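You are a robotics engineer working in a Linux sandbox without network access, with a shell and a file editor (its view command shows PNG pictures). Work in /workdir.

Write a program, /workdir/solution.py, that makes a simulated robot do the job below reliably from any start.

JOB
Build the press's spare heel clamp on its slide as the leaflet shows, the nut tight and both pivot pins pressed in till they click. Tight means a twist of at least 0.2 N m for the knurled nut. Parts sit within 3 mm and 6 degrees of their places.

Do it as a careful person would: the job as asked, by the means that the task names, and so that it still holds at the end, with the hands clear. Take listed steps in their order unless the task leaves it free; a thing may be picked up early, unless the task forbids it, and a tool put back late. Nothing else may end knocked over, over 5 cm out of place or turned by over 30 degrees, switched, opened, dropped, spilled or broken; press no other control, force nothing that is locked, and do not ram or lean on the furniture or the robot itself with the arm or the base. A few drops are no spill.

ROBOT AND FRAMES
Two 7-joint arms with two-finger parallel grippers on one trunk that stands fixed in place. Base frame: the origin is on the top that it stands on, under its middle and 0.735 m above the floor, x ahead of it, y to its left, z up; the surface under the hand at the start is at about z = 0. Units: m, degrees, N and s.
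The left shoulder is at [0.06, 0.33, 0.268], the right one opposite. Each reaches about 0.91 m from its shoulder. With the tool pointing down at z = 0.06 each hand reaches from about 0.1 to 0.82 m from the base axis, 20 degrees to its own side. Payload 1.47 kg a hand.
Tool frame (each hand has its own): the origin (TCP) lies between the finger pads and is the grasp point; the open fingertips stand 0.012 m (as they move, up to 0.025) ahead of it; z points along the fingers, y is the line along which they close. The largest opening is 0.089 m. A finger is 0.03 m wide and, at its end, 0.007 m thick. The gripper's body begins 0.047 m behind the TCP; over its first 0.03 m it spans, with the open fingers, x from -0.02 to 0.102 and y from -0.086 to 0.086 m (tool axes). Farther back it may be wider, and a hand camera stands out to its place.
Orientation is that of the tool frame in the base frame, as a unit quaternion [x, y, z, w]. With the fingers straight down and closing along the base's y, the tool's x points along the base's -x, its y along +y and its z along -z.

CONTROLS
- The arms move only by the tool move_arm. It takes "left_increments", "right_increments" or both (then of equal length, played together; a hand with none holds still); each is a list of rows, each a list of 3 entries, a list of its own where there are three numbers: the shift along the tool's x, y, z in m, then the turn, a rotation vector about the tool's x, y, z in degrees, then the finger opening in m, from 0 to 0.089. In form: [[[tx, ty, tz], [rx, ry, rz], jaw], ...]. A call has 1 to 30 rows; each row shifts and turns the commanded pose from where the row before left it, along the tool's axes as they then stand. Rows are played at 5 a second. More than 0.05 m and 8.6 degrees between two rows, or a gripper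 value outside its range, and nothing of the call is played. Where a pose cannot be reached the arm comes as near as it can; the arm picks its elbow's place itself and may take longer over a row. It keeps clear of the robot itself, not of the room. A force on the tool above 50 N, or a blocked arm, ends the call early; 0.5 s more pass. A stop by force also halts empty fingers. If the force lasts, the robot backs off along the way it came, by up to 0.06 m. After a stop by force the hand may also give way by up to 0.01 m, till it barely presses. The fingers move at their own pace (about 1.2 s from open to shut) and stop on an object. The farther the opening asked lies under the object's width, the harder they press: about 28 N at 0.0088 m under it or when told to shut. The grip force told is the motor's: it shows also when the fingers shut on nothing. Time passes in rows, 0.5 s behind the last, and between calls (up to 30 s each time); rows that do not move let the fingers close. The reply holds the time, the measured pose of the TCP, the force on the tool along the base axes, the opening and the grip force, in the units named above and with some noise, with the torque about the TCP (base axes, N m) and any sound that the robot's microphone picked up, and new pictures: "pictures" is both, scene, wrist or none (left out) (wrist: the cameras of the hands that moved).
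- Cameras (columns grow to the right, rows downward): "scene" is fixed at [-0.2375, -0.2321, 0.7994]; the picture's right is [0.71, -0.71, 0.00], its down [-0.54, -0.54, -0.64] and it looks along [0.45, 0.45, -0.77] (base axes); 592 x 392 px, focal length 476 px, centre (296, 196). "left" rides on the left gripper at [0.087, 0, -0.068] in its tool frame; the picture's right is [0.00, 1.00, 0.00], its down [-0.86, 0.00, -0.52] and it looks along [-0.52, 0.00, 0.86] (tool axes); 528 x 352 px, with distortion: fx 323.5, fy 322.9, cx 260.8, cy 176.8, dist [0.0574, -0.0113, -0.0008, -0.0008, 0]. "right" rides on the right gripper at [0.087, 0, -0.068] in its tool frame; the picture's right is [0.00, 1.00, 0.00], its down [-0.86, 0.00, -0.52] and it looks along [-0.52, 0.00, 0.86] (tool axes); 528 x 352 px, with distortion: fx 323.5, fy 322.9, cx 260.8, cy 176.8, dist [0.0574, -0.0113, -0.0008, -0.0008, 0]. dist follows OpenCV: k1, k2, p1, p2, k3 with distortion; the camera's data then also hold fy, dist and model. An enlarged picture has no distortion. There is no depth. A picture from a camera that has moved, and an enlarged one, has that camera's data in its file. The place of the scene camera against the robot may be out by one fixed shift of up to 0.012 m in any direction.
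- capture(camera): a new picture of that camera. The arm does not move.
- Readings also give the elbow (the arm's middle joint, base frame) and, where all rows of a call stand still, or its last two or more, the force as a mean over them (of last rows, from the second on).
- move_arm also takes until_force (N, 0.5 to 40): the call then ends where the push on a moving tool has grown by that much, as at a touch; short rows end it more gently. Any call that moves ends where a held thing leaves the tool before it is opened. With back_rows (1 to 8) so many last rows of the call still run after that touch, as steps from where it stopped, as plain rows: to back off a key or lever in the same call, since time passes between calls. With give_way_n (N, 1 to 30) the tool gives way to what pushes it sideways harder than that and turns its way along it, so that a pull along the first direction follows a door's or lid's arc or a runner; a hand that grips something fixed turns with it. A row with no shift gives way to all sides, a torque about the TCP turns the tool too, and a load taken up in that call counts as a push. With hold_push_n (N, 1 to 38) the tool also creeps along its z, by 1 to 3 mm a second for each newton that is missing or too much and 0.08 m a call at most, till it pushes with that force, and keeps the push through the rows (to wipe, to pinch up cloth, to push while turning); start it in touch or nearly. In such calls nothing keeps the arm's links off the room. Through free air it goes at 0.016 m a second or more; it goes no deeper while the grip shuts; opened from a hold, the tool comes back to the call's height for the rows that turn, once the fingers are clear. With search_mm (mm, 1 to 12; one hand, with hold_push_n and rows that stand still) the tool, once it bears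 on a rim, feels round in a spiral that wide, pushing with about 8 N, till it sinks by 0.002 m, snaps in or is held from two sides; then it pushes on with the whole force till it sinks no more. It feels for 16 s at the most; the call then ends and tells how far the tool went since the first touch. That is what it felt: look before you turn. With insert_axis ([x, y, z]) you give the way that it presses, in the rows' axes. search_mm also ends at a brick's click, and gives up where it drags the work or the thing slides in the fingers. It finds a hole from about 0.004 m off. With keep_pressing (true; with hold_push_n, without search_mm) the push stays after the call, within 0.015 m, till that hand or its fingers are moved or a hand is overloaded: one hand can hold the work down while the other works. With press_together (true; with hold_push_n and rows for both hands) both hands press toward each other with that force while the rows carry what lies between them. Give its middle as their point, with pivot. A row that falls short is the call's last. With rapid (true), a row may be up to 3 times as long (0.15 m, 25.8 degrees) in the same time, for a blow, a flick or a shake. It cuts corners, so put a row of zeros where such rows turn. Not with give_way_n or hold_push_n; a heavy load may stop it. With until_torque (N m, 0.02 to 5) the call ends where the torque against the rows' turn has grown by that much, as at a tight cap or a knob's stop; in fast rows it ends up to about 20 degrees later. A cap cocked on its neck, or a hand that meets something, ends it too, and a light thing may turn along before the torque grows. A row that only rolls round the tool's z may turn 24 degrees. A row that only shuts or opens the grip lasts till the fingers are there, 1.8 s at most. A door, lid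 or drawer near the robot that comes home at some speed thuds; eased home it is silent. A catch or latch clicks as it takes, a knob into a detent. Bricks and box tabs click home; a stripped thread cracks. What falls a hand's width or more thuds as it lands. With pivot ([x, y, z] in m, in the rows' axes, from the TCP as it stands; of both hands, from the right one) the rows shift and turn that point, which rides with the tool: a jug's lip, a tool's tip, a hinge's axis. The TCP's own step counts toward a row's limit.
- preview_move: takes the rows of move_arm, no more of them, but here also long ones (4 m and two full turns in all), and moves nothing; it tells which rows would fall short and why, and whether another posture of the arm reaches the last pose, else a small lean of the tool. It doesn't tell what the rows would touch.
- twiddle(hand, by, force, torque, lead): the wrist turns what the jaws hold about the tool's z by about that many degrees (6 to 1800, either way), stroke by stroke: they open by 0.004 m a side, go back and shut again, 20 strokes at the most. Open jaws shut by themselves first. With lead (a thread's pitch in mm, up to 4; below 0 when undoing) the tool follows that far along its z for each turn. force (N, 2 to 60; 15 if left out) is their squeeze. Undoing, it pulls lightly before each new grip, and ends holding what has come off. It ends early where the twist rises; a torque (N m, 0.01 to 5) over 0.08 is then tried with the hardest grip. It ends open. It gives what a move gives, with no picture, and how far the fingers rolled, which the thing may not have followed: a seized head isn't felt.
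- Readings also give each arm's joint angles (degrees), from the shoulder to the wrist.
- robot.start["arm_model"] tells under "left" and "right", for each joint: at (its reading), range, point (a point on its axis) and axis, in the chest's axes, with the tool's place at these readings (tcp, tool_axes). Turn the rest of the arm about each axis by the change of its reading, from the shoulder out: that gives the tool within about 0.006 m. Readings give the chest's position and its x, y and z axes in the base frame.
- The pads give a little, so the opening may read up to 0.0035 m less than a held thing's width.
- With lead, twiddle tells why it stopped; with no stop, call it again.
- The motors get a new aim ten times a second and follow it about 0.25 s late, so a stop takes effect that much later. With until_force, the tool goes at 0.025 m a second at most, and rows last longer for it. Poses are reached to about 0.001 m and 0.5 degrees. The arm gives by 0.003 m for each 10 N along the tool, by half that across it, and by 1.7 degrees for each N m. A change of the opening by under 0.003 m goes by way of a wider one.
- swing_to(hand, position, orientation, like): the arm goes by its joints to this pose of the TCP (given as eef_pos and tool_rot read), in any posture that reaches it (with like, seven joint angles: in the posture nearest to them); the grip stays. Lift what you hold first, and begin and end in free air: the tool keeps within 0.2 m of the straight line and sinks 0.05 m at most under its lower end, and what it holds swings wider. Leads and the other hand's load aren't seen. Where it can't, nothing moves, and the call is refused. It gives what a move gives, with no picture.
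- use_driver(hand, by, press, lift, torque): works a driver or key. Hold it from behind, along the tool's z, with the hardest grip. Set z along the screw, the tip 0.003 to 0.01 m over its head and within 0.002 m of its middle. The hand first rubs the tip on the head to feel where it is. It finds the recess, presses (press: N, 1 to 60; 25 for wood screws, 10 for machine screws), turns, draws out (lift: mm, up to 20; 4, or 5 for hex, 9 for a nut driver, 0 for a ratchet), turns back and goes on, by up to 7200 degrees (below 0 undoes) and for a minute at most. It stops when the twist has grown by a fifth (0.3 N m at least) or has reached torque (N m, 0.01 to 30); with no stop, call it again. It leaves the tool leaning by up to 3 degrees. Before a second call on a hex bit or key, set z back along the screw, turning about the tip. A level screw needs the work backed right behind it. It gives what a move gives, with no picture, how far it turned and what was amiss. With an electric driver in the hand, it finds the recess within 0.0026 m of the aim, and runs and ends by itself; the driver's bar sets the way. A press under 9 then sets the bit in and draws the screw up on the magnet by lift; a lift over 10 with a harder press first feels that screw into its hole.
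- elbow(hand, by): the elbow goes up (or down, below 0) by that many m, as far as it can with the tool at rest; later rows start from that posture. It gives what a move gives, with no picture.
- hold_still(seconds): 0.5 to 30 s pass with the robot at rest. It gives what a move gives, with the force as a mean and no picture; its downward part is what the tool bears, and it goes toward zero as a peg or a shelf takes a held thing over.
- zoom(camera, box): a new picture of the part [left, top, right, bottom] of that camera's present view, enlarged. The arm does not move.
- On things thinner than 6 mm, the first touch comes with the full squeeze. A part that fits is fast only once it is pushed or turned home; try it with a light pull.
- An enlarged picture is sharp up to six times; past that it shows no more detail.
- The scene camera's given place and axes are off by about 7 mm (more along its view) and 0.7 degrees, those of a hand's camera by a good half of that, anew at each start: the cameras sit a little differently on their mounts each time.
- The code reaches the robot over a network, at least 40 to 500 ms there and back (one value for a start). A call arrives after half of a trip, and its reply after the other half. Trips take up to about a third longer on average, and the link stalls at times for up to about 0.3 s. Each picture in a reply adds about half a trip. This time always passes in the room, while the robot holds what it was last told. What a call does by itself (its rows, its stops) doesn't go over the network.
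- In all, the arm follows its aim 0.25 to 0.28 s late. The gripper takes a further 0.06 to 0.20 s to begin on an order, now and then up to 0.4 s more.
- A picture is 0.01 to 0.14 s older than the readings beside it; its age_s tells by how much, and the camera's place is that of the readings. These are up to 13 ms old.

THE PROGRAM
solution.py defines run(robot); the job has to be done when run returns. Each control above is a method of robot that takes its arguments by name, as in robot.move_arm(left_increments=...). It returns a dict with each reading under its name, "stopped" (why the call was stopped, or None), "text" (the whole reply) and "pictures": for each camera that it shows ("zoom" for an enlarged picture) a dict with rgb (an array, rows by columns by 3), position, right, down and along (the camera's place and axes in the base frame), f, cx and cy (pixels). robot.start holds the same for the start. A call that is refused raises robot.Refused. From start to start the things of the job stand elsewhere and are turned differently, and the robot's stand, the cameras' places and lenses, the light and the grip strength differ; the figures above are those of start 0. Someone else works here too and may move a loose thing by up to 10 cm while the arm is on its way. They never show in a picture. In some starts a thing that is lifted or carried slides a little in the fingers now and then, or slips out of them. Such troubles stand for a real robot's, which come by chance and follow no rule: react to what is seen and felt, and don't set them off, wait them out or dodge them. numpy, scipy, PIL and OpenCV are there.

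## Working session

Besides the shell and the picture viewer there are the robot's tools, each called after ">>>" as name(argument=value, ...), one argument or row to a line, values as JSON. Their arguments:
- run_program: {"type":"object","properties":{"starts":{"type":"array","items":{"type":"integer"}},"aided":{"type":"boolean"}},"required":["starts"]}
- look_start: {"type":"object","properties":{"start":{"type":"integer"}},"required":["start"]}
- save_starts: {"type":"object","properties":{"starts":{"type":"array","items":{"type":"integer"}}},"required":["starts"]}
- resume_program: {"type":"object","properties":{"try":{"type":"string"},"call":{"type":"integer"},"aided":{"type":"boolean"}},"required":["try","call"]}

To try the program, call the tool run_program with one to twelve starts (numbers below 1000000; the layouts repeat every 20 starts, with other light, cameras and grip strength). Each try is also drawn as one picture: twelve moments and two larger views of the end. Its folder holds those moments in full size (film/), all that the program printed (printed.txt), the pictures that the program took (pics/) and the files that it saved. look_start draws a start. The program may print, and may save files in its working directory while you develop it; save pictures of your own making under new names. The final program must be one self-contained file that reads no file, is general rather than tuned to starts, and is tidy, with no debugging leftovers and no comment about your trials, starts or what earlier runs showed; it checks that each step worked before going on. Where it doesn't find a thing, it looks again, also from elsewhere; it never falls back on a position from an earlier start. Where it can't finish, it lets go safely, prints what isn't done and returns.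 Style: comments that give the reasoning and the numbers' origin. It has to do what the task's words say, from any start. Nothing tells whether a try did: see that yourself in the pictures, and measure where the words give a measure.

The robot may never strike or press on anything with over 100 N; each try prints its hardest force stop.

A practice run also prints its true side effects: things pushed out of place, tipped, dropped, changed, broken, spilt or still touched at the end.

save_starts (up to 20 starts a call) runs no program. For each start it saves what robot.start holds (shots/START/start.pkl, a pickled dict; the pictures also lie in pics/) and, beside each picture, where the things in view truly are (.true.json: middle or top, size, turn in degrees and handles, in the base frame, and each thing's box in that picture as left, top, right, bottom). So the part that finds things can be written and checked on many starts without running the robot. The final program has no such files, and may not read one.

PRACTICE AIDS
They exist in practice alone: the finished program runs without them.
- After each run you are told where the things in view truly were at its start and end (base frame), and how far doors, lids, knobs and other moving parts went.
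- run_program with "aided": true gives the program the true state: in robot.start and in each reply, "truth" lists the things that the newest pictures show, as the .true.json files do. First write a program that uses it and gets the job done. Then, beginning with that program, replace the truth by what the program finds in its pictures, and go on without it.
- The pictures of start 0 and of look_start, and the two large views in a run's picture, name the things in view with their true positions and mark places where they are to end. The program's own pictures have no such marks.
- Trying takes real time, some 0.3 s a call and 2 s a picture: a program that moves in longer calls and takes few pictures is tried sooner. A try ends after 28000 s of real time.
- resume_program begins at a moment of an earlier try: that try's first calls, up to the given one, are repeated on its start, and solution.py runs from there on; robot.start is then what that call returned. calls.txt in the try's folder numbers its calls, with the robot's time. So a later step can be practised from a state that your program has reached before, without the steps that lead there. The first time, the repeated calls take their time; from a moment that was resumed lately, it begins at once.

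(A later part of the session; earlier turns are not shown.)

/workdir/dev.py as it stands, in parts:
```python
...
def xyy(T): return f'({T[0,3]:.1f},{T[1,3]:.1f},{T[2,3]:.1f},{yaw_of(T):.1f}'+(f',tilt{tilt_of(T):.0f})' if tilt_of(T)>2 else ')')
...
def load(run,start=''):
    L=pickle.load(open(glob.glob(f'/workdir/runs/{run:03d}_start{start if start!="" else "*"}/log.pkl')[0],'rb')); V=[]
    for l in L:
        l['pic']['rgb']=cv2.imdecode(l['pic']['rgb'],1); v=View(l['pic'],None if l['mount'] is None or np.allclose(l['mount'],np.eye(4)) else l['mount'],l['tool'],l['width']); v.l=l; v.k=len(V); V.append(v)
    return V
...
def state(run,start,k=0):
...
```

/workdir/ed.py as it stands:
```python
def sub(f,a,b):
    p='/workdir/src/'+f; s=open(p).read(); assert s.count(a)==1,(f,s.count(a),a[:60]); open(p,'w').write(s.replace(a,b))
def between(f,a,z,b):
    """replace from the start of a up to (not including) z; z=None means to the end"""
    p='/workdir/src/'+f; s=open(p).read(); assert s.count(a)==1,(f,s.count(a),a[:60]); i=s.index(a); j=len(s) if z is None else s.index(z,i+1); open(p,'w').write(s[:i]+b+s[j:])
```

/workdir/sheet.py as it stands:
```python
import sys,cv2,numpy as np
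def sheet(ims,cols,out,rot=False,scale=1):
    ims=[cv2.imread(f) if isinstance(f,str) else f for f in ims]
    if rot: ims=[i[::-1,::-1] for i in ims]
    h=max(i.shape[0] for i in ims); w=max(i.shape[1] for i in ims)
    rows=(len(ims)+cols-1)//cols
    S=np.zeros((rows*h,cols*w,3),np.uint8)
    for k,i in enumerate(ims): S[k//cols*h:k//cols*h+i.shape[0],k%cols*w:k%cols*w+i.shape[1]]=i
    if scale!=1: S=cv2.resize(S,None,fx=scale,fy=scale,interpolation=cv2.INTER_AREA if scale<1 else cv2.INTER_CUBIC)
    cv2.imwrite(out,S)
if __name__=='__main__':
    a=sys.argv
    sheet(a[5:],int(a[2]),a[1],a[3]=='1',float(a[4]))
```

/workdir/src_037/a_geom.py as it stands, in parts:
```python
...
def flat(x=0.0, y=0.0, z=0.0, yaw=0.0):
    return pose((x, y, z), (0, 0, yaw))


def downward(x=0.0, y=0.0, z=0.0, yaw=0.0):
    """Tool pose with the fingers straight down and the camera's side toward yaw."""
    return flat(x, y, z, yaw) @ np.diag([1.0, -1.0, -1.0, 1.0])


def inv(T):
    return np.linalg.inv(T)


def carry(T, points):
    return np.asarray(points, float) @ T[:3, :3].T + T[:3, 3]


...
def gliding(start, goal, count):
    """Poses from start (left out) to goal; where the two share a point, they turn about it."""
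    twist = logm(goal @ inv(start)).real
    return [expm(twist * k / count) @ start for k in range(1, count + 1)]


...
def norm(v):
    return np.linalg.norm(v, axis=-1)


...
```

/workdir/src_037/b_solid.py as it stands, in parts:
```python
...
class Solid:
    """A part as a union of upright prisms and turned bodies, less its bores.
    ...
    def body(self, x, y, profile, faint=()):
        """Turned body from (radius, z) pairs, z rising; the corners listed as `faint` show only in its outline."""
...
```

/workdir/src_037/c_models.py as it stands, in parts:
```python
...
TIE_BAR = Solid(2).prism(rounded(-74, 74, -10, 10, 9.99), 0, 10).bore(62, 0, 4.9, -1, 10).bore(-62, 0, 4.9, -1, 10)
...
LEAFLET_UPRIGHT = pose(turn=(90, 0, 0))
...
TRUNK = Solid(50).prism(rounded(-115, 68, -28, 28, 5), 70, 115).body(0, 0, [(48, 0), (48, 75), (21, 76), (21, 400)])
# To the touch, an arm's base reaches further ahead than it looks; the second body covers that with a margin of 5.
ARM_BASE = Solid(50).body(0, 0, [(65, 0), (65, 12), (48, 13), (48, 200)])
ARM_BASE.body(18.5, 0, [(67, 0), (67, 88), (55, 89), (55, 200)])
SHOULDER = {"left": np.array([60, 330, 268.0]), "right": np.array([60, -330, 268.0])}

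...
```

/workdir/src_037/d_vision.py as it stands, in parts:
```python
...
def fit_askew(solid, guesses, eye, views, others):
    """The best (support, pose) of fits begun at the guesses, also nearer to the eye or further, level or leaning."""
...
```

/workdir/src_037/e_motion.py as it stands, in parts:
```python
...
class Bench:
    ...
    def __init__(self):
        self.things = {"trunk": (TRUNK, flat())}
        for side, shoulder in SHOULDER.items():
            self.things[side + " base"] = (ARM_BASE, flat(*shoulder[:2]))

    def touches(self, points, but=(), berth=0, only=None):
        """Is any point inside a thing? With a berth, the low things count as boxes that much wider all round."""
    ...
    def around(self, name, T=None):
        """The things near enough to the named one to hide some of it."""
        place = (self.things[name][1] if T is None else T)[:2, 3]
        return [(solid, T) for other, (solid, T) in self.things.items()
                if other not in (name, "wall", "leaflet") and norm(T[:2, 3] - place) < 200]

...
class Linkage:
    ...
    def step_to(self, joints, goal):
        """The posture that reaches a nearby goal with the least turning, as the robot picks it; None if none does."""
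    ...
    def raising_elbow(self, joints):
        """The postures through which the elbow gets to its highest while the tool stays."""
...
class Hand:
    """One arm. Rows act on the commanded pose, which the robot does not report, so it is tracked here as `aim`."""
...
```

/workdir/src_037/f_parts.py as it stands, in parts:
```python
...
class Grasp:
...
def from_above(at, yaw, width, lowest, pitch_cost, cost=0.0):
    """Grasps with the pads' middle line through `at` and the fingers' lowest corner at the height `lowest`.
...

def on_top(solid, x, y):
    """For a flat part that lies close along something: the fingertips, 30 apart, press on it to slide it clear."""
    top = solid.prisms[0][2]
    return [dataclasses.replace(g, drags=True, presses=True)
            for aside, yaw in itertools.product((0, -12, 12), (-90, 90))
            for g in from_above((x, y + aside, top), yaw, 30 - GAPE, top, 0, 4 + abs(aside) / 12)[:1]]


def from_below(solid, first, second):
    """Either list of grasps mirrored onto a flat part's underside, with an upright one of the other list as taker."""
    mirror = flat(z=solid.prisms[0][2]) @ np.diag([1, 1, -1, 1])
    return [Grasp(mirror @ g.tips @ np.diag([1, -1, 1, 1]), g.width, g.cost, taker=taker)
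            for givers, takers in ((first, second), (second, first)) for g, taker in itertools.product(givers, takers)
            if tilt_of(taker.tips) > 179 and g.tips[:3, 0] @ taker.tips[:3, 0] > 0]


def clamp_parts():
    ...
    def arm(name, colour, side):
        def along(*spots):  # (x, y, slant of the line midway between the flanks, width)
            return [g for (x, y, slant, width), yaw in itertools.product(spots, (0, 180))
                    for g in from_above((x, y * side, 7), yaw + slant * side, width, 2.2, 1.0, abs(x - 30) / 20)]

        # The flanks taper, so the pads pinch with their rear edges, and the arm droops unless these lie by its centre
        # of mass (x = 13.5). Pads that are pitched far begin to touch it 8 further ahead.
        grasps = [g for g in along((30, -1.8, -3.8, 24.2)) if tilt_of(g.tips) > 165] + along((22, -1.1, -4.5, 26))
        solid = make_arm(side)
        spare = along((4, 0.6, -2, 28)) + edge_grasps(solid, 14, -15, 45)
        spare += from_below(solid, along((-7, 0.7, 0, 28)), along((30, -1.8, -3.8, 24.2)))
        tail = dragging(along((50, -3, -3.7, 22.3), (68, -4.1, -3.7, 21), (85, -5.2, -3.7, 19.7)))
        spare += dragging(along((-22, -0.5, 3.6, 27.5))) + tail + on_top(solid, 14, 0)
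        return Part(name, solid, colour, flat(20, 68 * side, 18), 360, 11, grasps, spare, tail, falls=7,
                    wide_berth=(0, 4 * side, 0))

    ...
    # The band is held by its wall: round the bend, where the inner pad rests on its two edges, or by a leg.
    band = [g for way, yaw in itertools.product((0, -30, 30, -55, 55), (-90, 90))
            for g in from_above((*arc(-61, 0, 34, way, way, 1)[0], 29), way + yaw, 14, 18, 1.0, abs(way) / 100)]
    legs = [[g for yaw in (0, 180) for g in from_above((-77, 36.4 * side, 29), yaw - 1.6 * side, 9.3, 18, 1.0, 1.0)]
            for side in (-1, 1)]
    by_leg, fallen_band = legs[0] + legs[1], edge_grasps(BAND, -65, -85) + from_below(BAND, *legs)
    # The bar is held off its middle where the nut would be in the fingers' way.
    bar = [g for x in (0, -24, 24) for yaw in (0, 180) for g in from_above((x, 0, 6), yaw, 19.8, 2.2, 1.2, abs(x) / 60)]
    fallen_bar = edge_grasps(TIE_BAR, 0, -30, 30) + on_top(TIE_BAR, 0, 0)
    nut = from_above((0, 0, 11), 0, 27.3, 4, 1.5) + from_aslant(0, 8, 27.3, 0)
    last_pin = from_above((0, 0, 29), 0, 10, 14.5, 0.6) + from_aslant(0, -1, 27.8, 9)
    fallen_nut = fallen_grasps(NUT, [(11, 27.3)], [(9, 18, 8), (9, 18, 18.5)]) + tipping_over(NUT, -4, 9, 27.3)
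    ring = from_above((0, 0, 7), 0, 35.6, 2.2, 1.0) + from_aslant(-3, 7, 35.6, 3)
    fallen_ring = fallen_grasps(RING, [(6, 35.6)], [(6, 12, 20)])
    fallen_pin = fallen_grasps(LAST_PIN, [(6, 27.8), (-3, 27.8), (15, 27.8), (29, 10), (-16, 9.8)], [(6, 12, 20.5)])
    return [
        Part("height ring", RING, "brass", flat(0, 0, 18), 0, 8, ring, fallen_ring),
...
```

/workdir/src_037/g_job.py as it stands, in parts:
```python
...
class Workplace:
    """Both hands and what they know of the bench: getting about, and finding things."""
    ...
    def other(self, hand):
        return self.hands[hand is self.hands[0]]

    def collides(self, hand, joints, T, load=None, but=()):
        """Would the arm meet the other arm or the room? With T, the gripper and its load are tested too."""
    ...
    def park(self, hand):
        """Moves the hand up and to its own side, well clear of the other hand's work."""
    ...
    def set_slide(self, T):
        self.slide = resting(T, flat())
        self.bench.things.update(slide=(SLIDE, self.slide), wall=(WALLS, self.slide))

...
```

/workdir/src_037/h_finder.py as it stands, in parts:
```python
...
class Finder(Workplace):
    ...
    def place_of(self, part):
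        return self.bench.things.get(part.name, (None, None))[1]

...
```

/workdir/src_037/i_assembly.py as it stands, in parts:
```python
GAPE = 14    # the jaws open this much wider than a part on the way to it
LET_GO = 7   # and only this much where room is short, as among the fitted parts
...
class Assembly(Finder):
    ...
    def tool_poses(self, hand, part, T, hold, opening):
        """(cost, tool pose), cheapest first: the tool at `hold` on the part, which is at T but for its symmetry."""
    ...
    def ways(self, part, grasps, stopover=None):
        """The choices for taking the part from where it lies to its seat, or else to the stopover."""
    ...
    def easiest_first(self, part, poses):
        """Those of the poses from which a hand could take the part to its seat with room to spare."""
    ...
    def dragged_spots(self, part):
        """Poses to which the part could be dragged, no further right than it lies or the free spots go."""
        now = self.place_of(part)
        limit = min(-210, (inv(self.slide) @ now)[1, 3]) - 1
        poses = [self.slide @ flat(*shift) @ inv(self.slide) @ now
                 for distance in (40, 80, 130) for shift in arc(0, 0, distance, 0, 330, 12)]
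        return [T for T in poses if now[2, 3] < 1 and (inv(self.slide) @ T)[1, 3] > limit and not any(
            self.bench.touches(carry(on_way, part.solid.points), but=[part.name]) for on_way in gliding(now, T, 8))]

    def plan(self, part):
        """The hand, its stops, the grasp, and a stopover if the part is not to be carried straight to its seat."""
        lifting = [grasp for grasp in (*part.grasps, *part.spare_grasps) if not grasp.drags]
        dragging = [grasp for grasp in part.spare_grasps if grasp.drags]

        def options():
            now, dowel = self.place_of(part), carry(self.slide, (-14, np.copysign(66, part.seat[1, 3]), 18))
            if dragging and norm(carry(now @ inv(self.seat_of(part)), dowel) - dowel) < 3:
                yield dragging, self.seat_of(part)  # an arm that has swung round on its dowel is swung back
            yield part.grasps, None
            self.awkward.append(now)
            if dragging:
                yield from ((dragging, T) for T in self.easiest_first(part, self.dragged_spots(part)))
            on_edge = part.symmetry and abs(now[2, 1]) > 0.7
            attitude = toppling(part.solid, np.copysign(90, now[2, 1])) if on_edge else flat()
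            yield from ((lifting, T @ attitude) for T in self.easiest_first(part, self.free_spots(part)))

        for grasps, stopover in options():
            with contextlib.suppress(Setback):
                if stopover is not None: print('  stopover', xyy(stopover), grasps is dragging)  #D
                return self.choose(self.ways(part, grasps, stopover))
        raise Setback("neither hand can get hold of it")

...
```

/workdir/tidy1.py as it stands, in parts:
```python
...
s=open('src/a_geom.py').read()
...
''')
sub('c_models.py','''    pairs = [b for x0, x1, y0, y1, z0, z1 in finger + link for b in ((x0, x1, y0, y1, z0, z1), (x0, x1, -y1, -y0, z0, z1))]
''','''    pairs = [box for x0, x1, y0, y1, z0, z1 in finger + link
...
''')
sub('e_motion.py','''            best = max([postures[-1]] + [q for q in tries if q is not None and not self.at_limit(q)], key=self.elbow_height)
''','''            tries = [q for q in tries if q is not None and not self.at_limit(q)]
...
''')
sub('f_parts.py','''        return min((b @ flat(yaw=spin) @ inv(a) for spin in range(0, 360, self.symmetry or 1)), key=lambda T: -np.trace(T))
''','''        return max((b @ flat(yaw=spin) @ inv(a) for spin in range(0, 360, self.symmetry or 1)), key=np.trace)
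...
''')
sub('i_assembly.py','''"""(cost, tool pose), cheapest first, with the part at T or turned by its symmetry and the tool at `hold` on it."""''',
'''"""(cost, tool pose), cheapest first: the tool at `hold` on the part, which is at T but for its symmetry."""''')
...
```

View /workdir/pics/a.png

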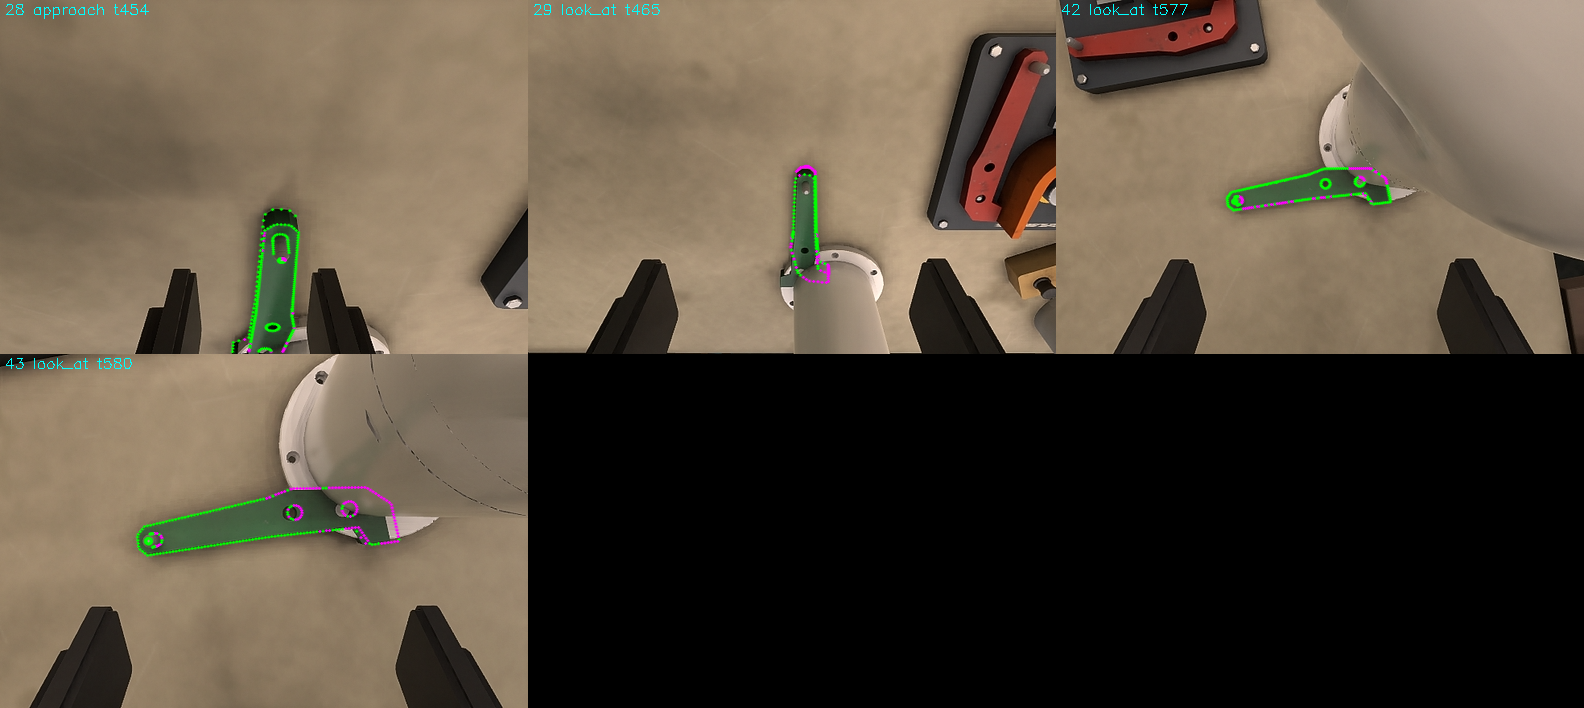

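```bash
cd /workdir && sed -n '/== green arm /,/== red arm.s/p' runs/037_start96/dbg.txt | grep -v STATE | cut -c1-200; echo; sed -n '/== red arm /,/== green arm /p' runs/037_start77/dbg.txt | grep -v STATE | cut -c1-200; python3 why.py 37 78:6; grep -n "reen\|" runs/037_start78/calls.txt | sed -n '150,175p' | cut -c1-120; python3 -c "
import pickle
print([(s['step'],s['n']) for s in pickle.load(open('runs/037_start78/states.pkl','rb')) if 'step' in s])"
```

```text
== green arm 419.4
  choose left 2.57 2.57 True [array([ 16., 190.,  29., -22.,   4.,   9.]), array([-51., 337.,  47.,  55.,  -8.,   6.])]
  sight 28 green arm 0.88 (206.3,387.3,0.0,-9.6)
  grip 432.2 0.0 21.5 miss [ 2.1  0.6 -0.3] [ 0.8 -0.4 -0.6]
green arm: the fingers did not shut on it
SETBACK 435.4 [208.9 386.1   0. ]
  cands 29 [(0.93, '(163.0,324.6,-0.0,-16.4)'), (0.63, '(167.6,326.6,17.5,75.6,tilt171)'), (0.5, '(201.8,316.0,17.5,-118.2,tilt171)')]
  examine 30 green arm 0.92 (163.0,324.6,-0.0,-16.4) (163.4,325.1,0.4,-16.3)
  choose left 4.76 4.76 True [array([ -5., 134.,  31.,  -7.,   2.,  20.]), array([-51., 335.,  49.,  56., -17.,  11.])]
  sight 32 green arm 0.85 (163.2,325.1,0.0,-16.4)
  grip 459.6 24.2 27.6 miss [-0.7 -0.1 -1.3] [1.6 0.3 0.5]
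  SOUND 200 477.3 play<try_travel<<genexpr> [190.  321.8 165. ] stopped in row 30 (left hand): the held thing left the tool
green arm: the left hand did not get to its goal 
SETBACK 497.1 [213.7 315.6  96.8]
  cands 33 [(0.84, '(213.5,327.2,14.9,144.4,tilt90)'), (0.79, '(180.2,346.2,22.2,-24.7,tilt90)'), (0.75, '(219.2,324.8,32.9,143.7,tilt90)')]
  examine 34 green arm 0.8 (213.5,327.2,14.9,144.4,tilt90) (180.3,345.5,20.3,-25.6,tilt89)
  stopover (254.2,378.6,17.1,36.4,tilt50) False
  choose left 10.5 10.5 True [array([  4., 142.,  51., -33.,  11.,  15.]), array([ 13., 225.,  45.,  27.,  29.,  33.])]
  sight 36 green arm 0.86 (181.6,345.6,23.1,-25.8,tilt89)
  grip 540.0 11.8 28.4 miss [ 0.2 -0.5 -1.1] [ 0.9  0.2 -0.4]
green arm: it lay awkwardly and had to be moved first
SETBACK 555.9 [324.9 356.7  94.4]
  cands 37 [(0.91, '(252.4,380.5,-0.0,35.4)'), (0.5, '(293.6,406.3,14.9,-154.3,tilt90)'), (0.5, '(256.8,384.1,17.5,122.7,tilt171)')]
  examine 38 green arm 0.87 (252.4,380.5,-0.0,35.4) (253.3,380.9,0.4,35.4)
  choose left 1.41 1.41 True [array([ 18., 228.,  27.,  21.,   0.,   0.]), array([-51., 335.,  45.,  55.,   0.,   0.])]
  sight 40 green arm 0.9 (253.3,380.8,0.0,35.4)
  grip 577.0 24.4 28.0 miss [-0.6 -0.7  0.6] [ 1.4 -0.2  0.9]
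  held 41 0.95 [-0.5  0.   0.4] [-0.4 -1.1  0. ] 24.4
  down [-0.5  1.   0.1] [ 0.7 -1.1 -3.5]
  check 42 green arm 0.88 (-0.4,1.0,-0.1,0.7)
  slide 43 0.95 (-0.3,0.0,-0.3,0.0)
  check 44 green arm 0.97 (-0.4,0.7,-0.1,0.7)
  true green arm 1.8
  choose left 1.93 1.93 True [array([-48., 345.,  45.,  53.,   0.,  -0.]), array([-49., 347.,  45.,  52.,  -0.,  -0.])]
  grip 611.0 22.3 27.8 miss [-0.1 -0.3 -0.4] [-0.1  0.9  1.2]
  slide 45 0.95 (-0.3,0.1,-0.1,0.0)
  check 46 green arm 0.97 (-0.6,0.6,-0.1,0.2)
== red arm's pivot pin 625.5

== red arm 631.2
  choose right 4.84 4.71 True [array([ 48., 162.,  31., -58.,  17.,  11.]), array([  9., 213.,  49., -13.,   5.,  19.])]
  sight 48 red arm 0.92 (139.8,-208.1,0.0,-5.6)
  grip 643.9 0.1 21.7 miss [-1.8  0.1  0.1] [-0.4  0.3 -1. ]
red arm: the fingers did not shut on it
SETBACK 647.7 [ 138.7 -204.9    0. ]
  cands 49 [(0.9, '(181.8,-170.5,0.0,-4.6)'), (0.6, '(181.1,-170.7,17.5,-94.0,tilt171)'), (0.58, '(180.3,-172.3,22.2,-9.9,tilt90)')]
  examine 50 red arm 0.98 (181.8,-170.5,0.0,-4.6) (182.2,-170.7,-0.6,-4.7)
  stopover (216.8,-190.7,0.0,-4.7) True
  choose right 2.8 2.8 True [array([ 38., 242.,  27., -47.,   0.,   0.]), array([ 30., 259.,  27., -38.,   0.,   0.])]
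  sight 52 red arm 0.91 (182.5,-170.7,0.0,-4.6)
  grip 675.6 21.3 27.8 miss [-0.3 -0.4 -0.8] [-0.3 -0.6  0.5]
red arm: it lay awkwardly and had to be moved first
SETBACK 682.6 [ 253.6 -184.2   98. ]
  cands 53 [(0.87, '(185.2,-171.5,-0.0,-4.0)'), (0.54, '(182.5,-171.8,17.5,-91.7,tilt171)'), (0.54, '(209.3,-173.2,68.9,-176.9,tilt90)')]
  examine 54 red arm 0.93 (185.2,-171.5,-0.0,-4.0) (185.5,-171.9,0.0,-3.9)
  stopover (220.2,-191.9,0.0,-3.9) True
  choose right 2.38 2.38 True [array([ 41., 232.,  27., -49.,   0.,   0.]), array([ 32., 248.,  27., -40.,   0.,   0.])]
  sight 56 red arm 0.97 (185.7,-172.0,0.0,-3.8)
  grip 711.2 22.4 28.4 miss [-0.4 -0.3  0. ] [-0.3 -0.5 -0.3]
red arm: it lay awkwardly and had to be moved first
SETBACK 724.0 [ 271.7 -198.    97.6]
  cands 57 [(0.92, '(220.9,-191.2,-0.0,-3.3)'), (0.65, '(229.2,-196.5,35.5,-92.1,tilt171)'), (0.61, '(221.7,-193.6,17.5,-92.1,tilt171)')]
  examine 58 red arm 0.94 (220.9,-191.2,-0.0,-3.3) (221.0,-191.2,-0.4,-3.4)
  choose right 2.4 2.13 True [array([ 35., 237.,  29., -42.,   7.,   7.]), array([  8., 216.,  47., -12.,   2.,  10.])]
  sight 60 red arm 0.95 (221.4,-191.5,0.0,-3.3)
  grip 750.7 24.1 27.8 miss [-1.4 -0.2  0.2] [-1.2 -1.6  1.1]
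  held 61 0.86 [-2.8 -0.8  5.1] [ 0.6  1.9 -1.5] 23.0
  held 62 0.9 [-0.4  0.  -0. ] [ 0.5 -0.   0.1] 23.0
  down [-0.4 -0.3 -0.1] [-0.8 -1.2 -2.9]
  check 63 red arm 0.95 (-0.1,-0.4,-0.1,-0.3)
  slide 64 0.96 (0.4,0.7,-0.3,-0.0)
  check 65 red arm 0.95 (-0.4,-0.3,-0.0,-0.4)
== green arm 778.9
## 78 6 green arm (122.7,364.7,0.0,-2.9) 0 slide frame (-96.6,229.6,0.0,-3.0) [('left', False, array([ 15., 197.,  98., -14.]), array([ 32., -54., -51., 168., -41.,  71.,  22.])), ('right', True, array([-30., 410., 328.,  15.]), array([  0., -15., -26., 114.,  -7.,  79.,  -9.]))]
left picks [117, 119, 126, 127, 129, 136, 137, 139] puts [0, 1, 2, 3, 4, 5, 6, 7, 9, 11, 13, 15]
right picks [] puts [0, 1, 2, 3, 4, 5, 6, 7, 9, 11, 13, 15]
  stopover (246.4,450.9,0.0,32.0) False
  stopover (246.5,390.9,0.0,32.0) False
  stopover (240.8,459.9,0.0,0.0) False
  stopover (240.2,462.5,0.0,-8.0) False
  stopover (300.9,339.9,0.0,0.0) False
  stopover (256.0,446.3,0.0,64.0) False
  stopover (300.3,342.6,0.0,-8.0) False
  stopover (300.8,399.9,0.0,0.0) False
  stopover (246.4,450.9,0.0,32.0) False
  stopover (246.5,390.9,0.0,32.0) False
  stopover (240.8,459.9,0.0,0.0) False
  stopover (240.2,462.5,0.0,-8.0) False
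  stopover (300.9,339.9,0.0,0.0) False
  stopover (256.0,446.3,0.0,64.0) False
  stopover (300.3,342.6,0.0,-8.0) False
  stopover (300.8,399.9,0.0,0.0) False
   neither hand can get hold of it
  time 3.4
150:150 424.9 s move_arm
151:151 426.3 s move_arm
152:152 426.6 s preview_move
153:153 429.8 s move_arm
154:154 430.1 s zoom
155:155 431.7 s move_arm
156:156 435.0 s move_arm
157:157 436.2 s move_arm
158:158 438.0 s move_arm
159:159 439.6 s move_arm
160:160 439.8 s zoom
161:161 440.7 s preview_move
162:162 444.1 s move_arm
163:163 445.8 s move_arm
164:164 446.1 s zoom
165:165 447.1 s zoom
166:166 449.3 s elbow
167:167 449.7 s preview_move
168:168 450.0 s preview_move
169:169 453.8 s move_arm
170:170 454.1 s zoom
171:171 457.4 s preview_move
172:172 457.8 s preview_move
173:173 458.3 s preview_move
174:174 458.7 s preview_move
175:175 459.2 s preview_move
[('height ring', 13), ('last pin', 48), ('heel band', 65), ('knurled nut', 87), ('red arm', 143), ('green arm', 165)]
```

```bash
cd /workdir && sed -n '190,208p' runs/037_start96/trace.txt | cut -c1-260; echo; grep -n "drag" runs/037_start77/trace.txt | cut -c1-280
```

```text
190 zoom l look<_look2<approach 32
191 t455.7 l play<line<pick  p[204.6 315.1  64.1] F[0.3, 0.7, -1.1] M[-0.04, -0.04, 0.02] w39.5 q[  7 -33   1 175  -1  58  -3] 
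192 t458.1 l play<line<pick {'until_force': 6} p[192.4 317.9  32.1] F[-0.3, -0.7, -0.4] M[-0.01, 0.01, 0.02] w39.5 q[  7 -27   1 178  -2  49  -3] 
193 t459.6 l play<grip<pick  p[192.9 318.3  32.1] F[1.6, 0.3, 0.5] M[0.0, 0.01, 0.01] w24.2 q[  7 -27   1 178  -2  49  -3] 
194 t460.8 l play<line<rise  p[192.3 319.8  43.2] F[0.4, -0.3, -4.9] M[-0.01, -0.05, 0.01] w24.2 q[  7 -31   0 178  -2  53  -4] 
195 preview_move l reaches<try_travel<bring 33
196 t467.7 l play<try_travel<bring  p[272.1  64.8 170.3] F[-0.3, -0.1, -4.0] M[0.02, -0.03, 0.02] w23.3 q[ 14 -11  28 137  21  70  35] 
197 t469.6 l play<try_travel<bring  p[286.7  63.3  82. ] F[21.7, 1.3, 9.3] M[0.15, -0.39, -0.23] w23.9 q[ 14   1  29 142  17  51  35] 
198 t470.4 l play<grip<set_down  p[286.7  63.3  81.9] F[22.7, 1.0, 9.1] M[0.15, -0.35, -0.25] w23.9 q[ 14   1  29 142  17  51  35] 
199 preview_move l reaches<try_travel<<genexpr> 33
200 t477.3 l play<try_travel<<genexpr>  p[190.  321.8 165. ] F[0.9, 0.2, 0.2] M[-0.03, 0.0, -0.02] w0.2 q[  7 -50   0 165  -2  87  -4] stopped in row 30 (left hand): the held thing left the tool
201 t484.0 l play<line<rise {'until_force': 4} p[189.5 323.2 106.6] F[0.0, 1.4, 0.3] M[-0.01, 0.03, 0.01] w0.2 q[  7 -44   0 172  -2  74  -4] 
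202 t490.6 l play<line<rise {'until_force': 4} p[189.3 321.8  50. ] F[-0.7, 0.3, 0.2] M[0.01, 0.0, 0.04] w0.2 q[  7 -31   1 177  -2  56  -3] 
203 t492.9 l play<line<rise {'until_force': 4} p[188.8 323.2  32.7] F[0.2, 0.1, 0.5] M[0.0, -0.02, -0.04] w0.2 q[  6 -26   0 177  -3  50  -3] 
204 t494.1 l play<grip<let_go  p[188.5 323.1  32.7] F[-0.5, 0.6, 1.1] M[0.01, 0.0, 0.01] w8.1 q[  6 -26   0 178  -3  50  -3] 
205 t495.6 l play<line<let_go  p[196.6 321.1  50.4] F[-0.7, 0.1, -0.3] M[-0.02, -0.03, -0.01] w8.1 q[  7 -29   1 175  -2  56  -3] 
206 t497.1 l play<line<let_go  p[213.7 315.6  96.8] F[0.1, -0.2, 0.8] M[0.04, 0.01, -0.03] w8.1 q[  7 -34   1 169  -2  67  -3] 
207 preview_move l reaches<try_travel<look_at 33
208 t499.2 l play<try_travel<look_at  p[291.7 286.3 215. ] F[-0.4, 0.2, -0.2] M[0.0, 0.01, -0.01] w8.1 q[ 11 -50   0 158   0  71  -9] 

98:98 t191.8 r play<drag<true_up {'until_force': 12} p[ 216.7 -399.9   62.9] F[-0.6, -1.8, 2.7] M[-0.01, 0.08, 0.02] w10.2 q[-42 -43  32 178  22  53 -37] 
113:113 t223.8 r play<drag<true_up {'until_force': 12} p[ 217.2 -401.    63.8] F[-1.5, 3.7, 8.4] M[0.06, -0.03, 0.05] w10.2 q[-42 -43  31 178  22  53 -37] 
263:263 t677.3 r play<drag<put_on {'until_force': 12} p[ 253.4 -181.7   28.1] F[0.1, -0.7, -0.2] M[0.01, 0.0, 0.01] w21.3 q[ 14 -18  31 174  23  24  30] stopped in row 4 (right hand): the force on the tool changed by as much as was asked
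285:285 t717.9 r play<drag<put_on {'until_force': 12} p[ 270.5 -198.2   27.2] F[0.5, 0.8, -0.6] M[-0.01, -0.1, 0.04] w22.4 q[ 10 -16  28 173  20  22  27] 
355:355 t845.1 r play<drag<true_up {'until_force': 12} p[ 290.  -428.8   44. ] F[0.4, -0.6, 0.4] M[0.0, -0.05, 0.1] w22.2 q[-42 -21  25 172  19  28 -39] 
```

```bash
cd /workdir && cat > e1.py <<'EOF'
from ed import sub, between
between('c_models.py',"# To the touch, an arm's base","SHOULDER =",'''ARM_COLUMN = Solid(50).body(0, 0, [(65, 0), (65, 12), (48, 13), (48, 200)])
# To the touch, an arm's base reaches further ahead than it looks; this body covers that with a margin of 5.
ARM_BASE = Solid(50).body(18.5, 0, [(67, 0), (67, 88), (55, 89), (55, 200)])
''')
sub('e_motion.py','''            self.things[side + " base"] = (ARM_BASE, flat(*shoulder[:2]))
''','''            self.things[side + " column"] = (ARM_COLUMN, flat(*shoulder[:2]))
            self.things[side + " base"] = (ARM_BASE, flat(*shoulder[:2]))
''')
sub('e_motion.py','''        return [(solid, T) for other, (solid, T) in self.things.items()
                if other not in (name, "wall", "leaflet") and norm(T[:2, 3] - place) < 200]''','''        return [(solid, T) for other, (solid, T) in self.things.items()
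                if other not in (name, "wall", "leaflet") and solid is not ARM_BASE and norm(T[:2, 3] - place) < 200]''')
between('i_assembly.py','''        return [T for T in poses if now[2, 3] < 1 and''','''    def plan(''','''        # What lies within the margin round a thing already does not count: it is to be dragged out of there.
        free = [point for point in part.solid.points if not self.bench.touches(carry(now, [point]), but=[part.name])]
        return [T for T in poses if free and now[2, 3] < 1 and (inv(self.slide) @ T)[1, 3] > limit and not any(
            self.bench.touches(carry(on_way, free), but=[part.name]) for on_way in gliding(now, T, 8))]

''')
EOF
python3 e1.py && python3 why.py 37 78:6 && cat > t1.py <<'EOF'
from dev import *
V=load(37,78)
S=pickle.load(open('runs/037_start78/states.pkl','rb'))
for k,s in enumerate(S):
    if 'guesses' in s:
        w,d=state(37,78,k); part=w.parts[5]; w.set_slide(w.slide)
        sc,T=fit_askew(part.solid,d['guesses'],d['eye'],[V[i] for i in d['ks']],w.bench.around(part.name,d['guesses'][0])); print(k,round(sc,2),xyy(T),[xyy(g) for g in d['guesses']])
EOF
python3 t1.py
```

```text
## 78 6 green arm (122.7,364.7,0.0,-2.9) 0 slide frame (-96.6,229.6,0.0,-3.0) [('left', False, array([ 15., 197.,  98., -14.]), array([ 32., -54., -51., 168., -41.,  71.,  22.])), ('right', True, array([-30., 410., 328.,  15.]), array([  0., -15., -26., 114.,  -7.,  79.,  -9.]))]
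left picks [117, 119, 126, 127, 129, 136, 137, 139] puts [0, 1, 2, 3, 4, 5, 6, 7, 9, 11, 13, 15]
right picks [] puts [0, 1, 2, 3, 4, 5, 6, 7, 9, 11, 13, 15]
  stopover (252.7,364.8,0.0,-2.9) True
  choose left 5.18 5.18 True [array([ 16., 126.,  31., -15.,   5.,  19.]), array([  8., 254.,  31.,  -7.,   3.,  20.])]
  time 0.8
23 0.55 (136.5,365.4,23.6,-176.9,tilt169) ['(132.8,366.4,17.5,85.7,tilt171)', '(147.8,363.4,-0.0,-0.1)', '(168.2,363.1,17.5,-99.7,tilt171)', '(126.5,376.8,14.9,-8.3,tilt90)']
24 0.82 (123.7,364.4,-2.1,-2.8) ['(126.9,365.1,-0.0,-3.0)', '(124.1,345.5,22.2,12.0,tilt90)', '(119.6,361.2,17.5,80.8,tilt171)']
42 0.87 (123.1,365.1,-0.2,-3.1) ['(130.6,365.3,0.0,-3.0)', '(126.5,366.1,17.5,84.9,tilt171)', '(165.7,365.9,22.2,-173.7,tilt90)']
60 0.52 (162.9,362.8,16.5,-88.7,tilt171) ['(126.4,367.0,17.5,86.5,tilt171)', '(138.6,364.2,-0.0,-1.1)', '(159.5,361.1,17.5,-102.7,tilt171)']
78 0.85 (122.9,364.9,0.2,-3.1) ['(123.1,365.0,-0.0,-3.2)', '(162.3,363.0,17.5,-101.1,tilt171)', '(130.6,366.3,17.5,85.3,tilt171)']
```

```bash
cd /workdir && nproc && grep -h "did not shut on it\|not where it was\|did not get down" runs/03[0-7]_start*/dbg.txt | sort | uniq -c; cat > stress.py <<'EOF'
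import os; os.environ['OMP_NUM_THREADS']=os.environ['OPENBLAS_NUM_THREADS']='1'
from dev import *
import multiprocessing as mp, io
cv2.setNumThreads(1)
Hand.reaches=lambda s,g:True
def _tt(s,h):
    o=s.other(h)
    if not o.parked: s.park(o)
def _play(h,poses,jaws=None,**o):
    for T in poses:
        q=h.linkage.step_to(h.joints,T)
        if q is not None: h.joints=q
    h.aim=h.T=poses[-1]; return False
Hand.play=_play
def _re(s,h):
    p=list(itertools.takewhile(lambda q: not s.collides(h,q,None),h.linkage.raising_elbow(h.joints)))
    if len(p)>7: h.joints=p[-1]
Workplace.raise_elbow=_re
def job(a):
    run,s,k,seed=a; rng=np.random.default_rng(seed)
    w,d=state(run,s,k); part=next(p for p in w.parts if p.name==d['step']); w.set_slide(w.slide)
    if w.place_of(part) is None or part.is_pin: return None
    T0=w.place_of(part)
    for _ in range(50):
        r,a=rng.uniform(40,100),rng.uniform(0,7); m=carry(T0,part.middle)
        T=flat(m[0]+r*np.cos(a),m[1]+r*np.sin(a),0,rng.uniform(-15,15))@flat(-m[0],-m[1])@T0
        P=carry(T,part.solid.points); loc=carry(inv(w.slide),P)
        if loc[:,0].min()>-175 and not w.bench.touches(P+(0,0,.5),but=[part.name,'left base','right base','left column','right column','trunk'],berth=8): break
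    else: return None
    w.bench.things[part.name]=(part.solid,T)
    with contextlib.redirect_stdout(io.StringIO()):
        try: res=w.plan(part); res='direct' if res[-1] is None else 'drag' if res[2].drags else 'lift'
        except Setback: res='FAIL'
    return res,run,s,k,seed,part.name,T,inv(w.slide)@T
if __name__=='__main__':
    J=[]; seen=set()
    for d in sorted(glob.glob('runs/03[67]_start*')):
        run,s=int(d[5:8]),int(d.split('start')[1])
        if s%20 in seen or s==78: continue
        seen.add(s%20)
        for k,x in enumerate(pickle.load(open(d+'/states.pkl','rb'))):
            if 'step' in x and 'pin' not in x['step']: J+=[(run,s,k,1000*s+10*k+i+int(sys.argv[2])) for i in range(int(sys.argv[1]))]
    with mp.Pool() as p: R=[r for r in p.map(job,J,1) if r]
    pickle.dump(R,open('stress.pkl','wb'))
    import collections; print(collections.Counter((r[5],r[0]) for r in R))
    for r in R:
        if r[0]=='FAIL': print(r[1:6],xyy(r[6]),xyy(r[7]))
EOF
time timeout 560 python3 stress.py 3 0
```

```text
2
      1 green arm: the fingers did not shut on it
      2 heel band: the fingers did not get down to it
      3 heel band: the fingers did not shut on it
      3 height ring: the fingers did not shut on it
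      1 knurled nut: the fingers did not shut on it
      1 red arm's pivot pin: it is not where it was
      3 red arm's pivot pin: the fingers did not get down to it
      3 red arm's pivot pin: the fingers did not shut on it
      1 red arm: it is not where it was
      2 red arm: the fingers did not get down to it
      3 red arm: the fingers did not shut on it
      1 tie bar: the fingers did not shut on it
Counter({('height ring', 'direct'): 57, ('heel band', 'direct'): 57, ('green arm', 'direct'): 53, ('red arm', 'direct'): 52, ('knurled nut', 'direct'): 48, ('tie bar', 'direct'): 47, ('tie bar', 'drag'): 5, ('tie bar', 'FAIL'): 5, ('red arm', 'drag'): 4, ('green arm', 'drag'): 4, ('red arm', 'FAIL'): 1})
(36, 65, 8, 65080, 'tie bar') (459.6,1.0,0.0,96.2) (238.7,-134.5,0.0,96.0)
(36, 65, 8, 65081, 'tie bar') (482.1,2.5,0.0,78.4) (261.2,-133.1,0.0,78.2)
(36, 65, 8, 65082, 'tie bar') (462.8,43.1,0.0,99.2) (242.1,-92.4,0.0,99.0)
(37, 77, 11, 77112, 'red arm') (176.3,-235.5,0.0,-3.0) (-43.4,128.9,0.0,-3.0)
(37, 87, 9, 87091, 'tie bar') (324.2,536.8,0.0,22.2) (231.0,-144.2,0.0,-112.8)
(37, 87, 9, 87092, 'tie bar') (316.3,527.9,0.0,34.3) (230.3,-132.3,0.0,-100.6)
real	3m37.160s
user	7m8.843s
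sys	0m0.319s
```

```bash
cd /workdir && cat > t2.py <<'EOF'
from stress import *
R=[r for r in pickle.load(open('stress.pkl','rb')) if r[0]=='FAIL']
for r in R:
    w,d=state(*r[1:4]); part=next(p for p in w.parts if p.name==r[5]); w.set_slide(w.slide); w.bench.things[part.name]=(part.solid,r[6])
    L=w.bench.things['leaflet'][1]@inv(LEAFLET_UPRIGHT)
    print(r[1:6],'leaflet',xyy(inv(w.slide)@L),'gap',(-97-carry(inv(L)@r[6],part.solid.points)[:,0]).min().round(),(-97-carry(inv(L)@r[6],part.solid.points)[:,0]).max().round())
    G=[*part.grasps,*part.spare_grasps]
    for h in w.hands: print(h.side,[(i,'d' if g.drags else '') for i,g in enumerate(G) if w.tool_poses(h,part,r[6],g.tool,g.width+LET_GO)])
    print('spots',len(w.dragged_spots(part)),len(list(w.easiest_first(part,w.dragged_spots(part)))))
    dr=[g for g in G if g.drags]
    for T in w.easiest_first(part,w.dragged_spots(part)): print('  ',xyy(inv(w.slide)@T),len(list(w.ways(part,dr,T))),end='')
    print()
EOF
python3 t2.py
```

```text
(36, 65, 8, 65080, 'tie bar') leaflet (319.7,-70.4,9.6,-8.9) gap -53.0 -0.0
left []
right []
spots 28 4
   (126.1,-199.5,0.0,96.0) 0   (173.7,-21.9,0.0,96.0) 0   (169.4,-94.5,0.0,96.0) 0   (158.7,-134.5,0.0,96.0) 0
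(36, 65, 8, 65081, 'tie bar') leaflet (319.7,-70.4,9.6,-8.9) gap -62.0 -36.0
left []
right []
spots 27 3
   (148.6,-198.1,0.0,78.2) 0   (131.2,-133.1,0.0,78.2) 0   (148.6,-198.1,0.0,78.2) 0
(36, 65, 8, 65082, 'tie bar') leaflet (319.7,-70.4,9.6,-8.9) gap -53.0 6.0
left []
right []
spots 30 4
   (172.8,-52.4,0.0,99.0) 0   (177.1,20.2,0.0,99.0) 0   (162.1,-92.4,0.0,99.0) 0   (172.8,-132.4,0.0,99.0) 0
(37, 77, 11, 77112, 'red arm') leaflet (271.8,101.9,11.3,-8.9) gap 119.0 278.0
left []
right [(146, 'd'), (147, 'd'), (150, 'd'), (151, 'd')]
spots 20 16
   (25.9,168.9,0.0,-3.0) 4   (-3.4,198.2,0.0,-3.0) 0   (-8.7,148.9,0.0,-3.0) 4   (-23.4,163.6,0.0,-3.0) 4   (-43.4,168.9,0.0,-3.0) 4   (21.6,241.5,0.0,-3.0) 2   (69.2,193.9,0.0,-3.0) 4   (-63.4,163.6,0.0,-3.0) 4   (25.9,168.9,0.0,-3.0) 4   (-3.4,198.2,0.0,-3.0) 0   (-8.7,148.9,0.0,-3.0) 4   (-23.4,163.6,0.0,-3.0) 4   (-43.4,168.9,0.0,-3.0) 4   (21.6,241.5,0.0,-3.0) 2   (69.2,193.9,0.0,-3.0) 4   (-63.4,163.6,0.0,-3.0) 4
(37, 87, 9, 87091, 'tie bar') leaflet (328.6,-99.9,11.9,3.9) gap -36.0 42.0
left []
right []
spots 28 16
   (151.0,-144.2,0.0,-112.8) 0   (161.7,-184.2,0.0,-112.8) 0   (191.0,-144.2,0.0,-112.8) 0   (118.4,-209.2,0.0,-112.8) 0   (161.7,-104.2,0.0,-112.8) 0   (196.4,-164.2,0.0,-112.8) 0   (191.0,-74.9,0.0,-112.8) 0   (196.4,-124.2,0.0,-112.8) 0   (151.0,-144.2,0.0,-112.8) 0   (161.7,-184.2,0.0,-112.8) 0   (191.0,-144.2,0.0,-112.8) 0   (118.4,-209.2,0.0,-112.8) 0   (161.7,-104.2,0.0,-112.8) 0   (196.4,-164.2,0.0,-112.8) 0   (191.0,-74.9,0.0,-112.8) 0   (196.4,-124.2,0.0,-112.8) 0
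(37, 87, 9, 87092, 'tie bar') leaflet (328.6,-99.9,11.9,3.9) gap -23.0 29.0
left []
right []
spots 30 16
   (161.0,-172.3,0.0,-100.6) 0   (150.3,-132.3,0.0,-100.6) 0   (190.3,-201.6,0.0,-100.6) 0   (117.7,-197.3,0.0,-100.6) 0   (161.0,-92.3,0.0,-100.6) 0   (190.3,-132.3,0.0,-100.6) 0   (165.3,-19.7,0.0,-100.6) 0   (195.7,-152.3,0.0,-100.6) 0   (161.0,-172.3,0.0,-100.6) 0   (150.3,-132.3,0.0,-100.6) 0   (190.3,-201.6,0.0,-100.6) 0   (117.7,-197.3,0.0,-100.6) 0   (161.0,-92.3,0.0,-100.6) 0   (190.3,-132.3,0.0,-100.6) 0   (165.3,-19.7,0.0,-100.6) 0   (195.7,-152.3,0.0,-100.6) 0
```

```bash
cd /workdir && cat > t3.py <<'EOF'
from stress import *
R=[r for r in pickle.load(open('stress.pkl','rb')) if r[0]=='FAIL' and r[5]=='red arm']
r=R[0]
for n in (1,3,5):
    w,d=state(*r[1:4]); part=next(p for p in w.parts if p.name==r[5]); w.set_slide(w.slide); w.bench.things[part.name]=(part.solid,r[6])
    part.spare_grasps=[g for g in part.spare_grasps if not g.presses]+[dataclasses.replace(g, drags=True, presses=True)
            for aside, yaw,x in itertools.product((0, -12, 12), (-90, 90),(14,) if n>1 else (14,45))
            for g in from_above((x, aside, 12), yaw, 30 - GAPE, 12, 1, 4 + abs(aside) / 12)[:n]]
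    try: w.plan(part)
    except Setback as e: print(n,e)
EOF
python3 t3.py | grep -v stopover
```

```text
  choose right 7.56 7.56 False [array([ 30., 186.,  37.,  57.,   0.,   0.]), array([ 30., 266.,  37.,  57.,   0.,   0.])]
  choose right 8.95 7.91 True [array([  37.,  164.,   39., -130.,   -8.,    6.]), array([  35.,  243.,   39., -128.,   -8.,    6.])]
  choose right 7.16 7.16 True [array([ 39., 167.,  40.,  48., -15.,  13.]), array([ 36., 247.,  40.,  51., -16.,  13.])]
```

```bash
cd /workdir && cat > e2.py <<'EOF'
from ed import sub, between
between('f_parts.py','def on_top(','def from_below(','''def on_top(solid, *spots):
    """For a flat part that lies close along something: the fingertips, 30 apart, press on it to slide it clear."""
    top = solid.prisms[0][2]
    return [Grasp(downward(x, y, top, yaw), 30 - GAPE, 4 + abs(x - spots[0]) / 20 + abs(y) / 12, drags=True, presses=True)
            for x, y, yaw in itertools.product(spots, (0, -12, 12), (-90, 90))]


'''.replace(''' + abs(y) / 12, drags=True, presses=True)''',''' + abs(y) / 12,
                  drags=True, presses=True)'''))
sub('f_parts.py','on_top(solid, 14, 0)','on_top(solid, 14, 45, -15)')
sub('f_parts.py','on_top(TIE_BAR, 0, 0)','on_top(TIE_BAR, 0, -30, 30)')
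EOF
python3 e2.py && sed -i 's/P+(0,0,.5),but/np.vstack([P+(0,0,.5),P+(0,0,12)]),but/' stress.py && time timeout 570 python3 stress.py 6 3
```

```text
Counter({('height ring', 'direct'): 114, ('heel band', 'direct'): 113, ('red arm', 'direct'): 108, ('green arm', 'direct'): 106, ('tie bar', 'direct'): 106, ('knurled nut', 'direct'): 96, ('tie bar', 'drag'): 8, ('green arm', 'drag'): 8, ('red arm', 'drag'): 5, ('red arm', 'FAIL'): 1, ('heel band', 'lift'): 1})
(36, 61, 4, 61044, 'red arm') (129.5,279.2,0.0,-0.9) (-90.6,144.9,0.0,-0.8)
real	5m27.376s
user	10m47.105s
sys	0m0.547s
```

```bash
cd /workdir && python3 t2.py | cut -c1-900
```

```text
(36, 61, 4, 61044, 'red arm') leaflet (278.3,-302.8,-1.8,1.2) gap 163.0 325.0
left [(117, 'd'), (119, 'd'), (126, 'd'), (127, 'd'), (129, 'd'), (136, 'd'), (137, 'd'), (138, 'd'), (139, 'd'), (145, 'd')]
right [(119, 'd'), (129, 'd'), (137, 'd'), (139, 'd'), (145, 'd')]
spots 1 0
```

```bash
cd /workdir && cat > e3.py <<'EOF'
from ed import sub, between
between('i_assembly.py','''        # What lies within the margin round''','''    def plan(''','''        poses = [T for T in poses if now[2, 3] < 1 and (inv(self.slide) @ T)[1, 3] > limit
                 and not self.bench.touches(carry(T, part.solid.points), but=[part.name])]
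        # What it touches already does not bar its way: it is to be dragged off that.
        touched = [name for name in self.bench.things if self.bench.touches(carry(now, part.solid.points), only=[name])]
        return [T for T in poses if not any(self.bench.touches(carry(on_way, part.solid.points), [part.name] + touched)
                                            for on_way in gliding(now, T, 8))]

''')
EOF
python3 e3.py && python3 t2.py | cut -c1-300; cat > t4.py <<'EOF'
from stress import *
for r in pickle.load(open('stress.pkl','rb')):
    if r[0] not in('direct',): print(r[0],job(r[1:5])[0],end='; ')
EOF
python3 t4.py; ./build.sh dev "ONLY=['green arm']" 
```

```text
(36, 61, 4, 61044, 'red arm') leaflet (278.3,-302.8,-1.8,1.2) gap 163.0 325.0
left [(117, 'd'), (119, 'd'), (126, 'd'), (127, 'd'), (129, 'd'), (136, 'd'), (137, 'd'), (138, 'd'), (139, 'd'), (145, 'd')]
right [(119, 'd'), (129, 'd'), (137, 'd'), (139, 'd'), (145, 'd')]
spots 4 4
   (39.4,144.9,0.0,-0.8) 14   (-10.6,144.9,0.0,-0.8) 14   (39.4,144.9,0.0,-0.8) 14   (-10.6,144.9,0.0,-0.8) 14
FAIL drag; drag drag; drag drag; drag drag; drag drag; drag drag; drag drag; drag drag; drag drag; drag drag; drag drag; drag drag; drag drag; drag drag; drag drag; drag drag; drag drag; drag drag; drag drag; lift lift; drag drag; drag drag; drag drag; 
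```

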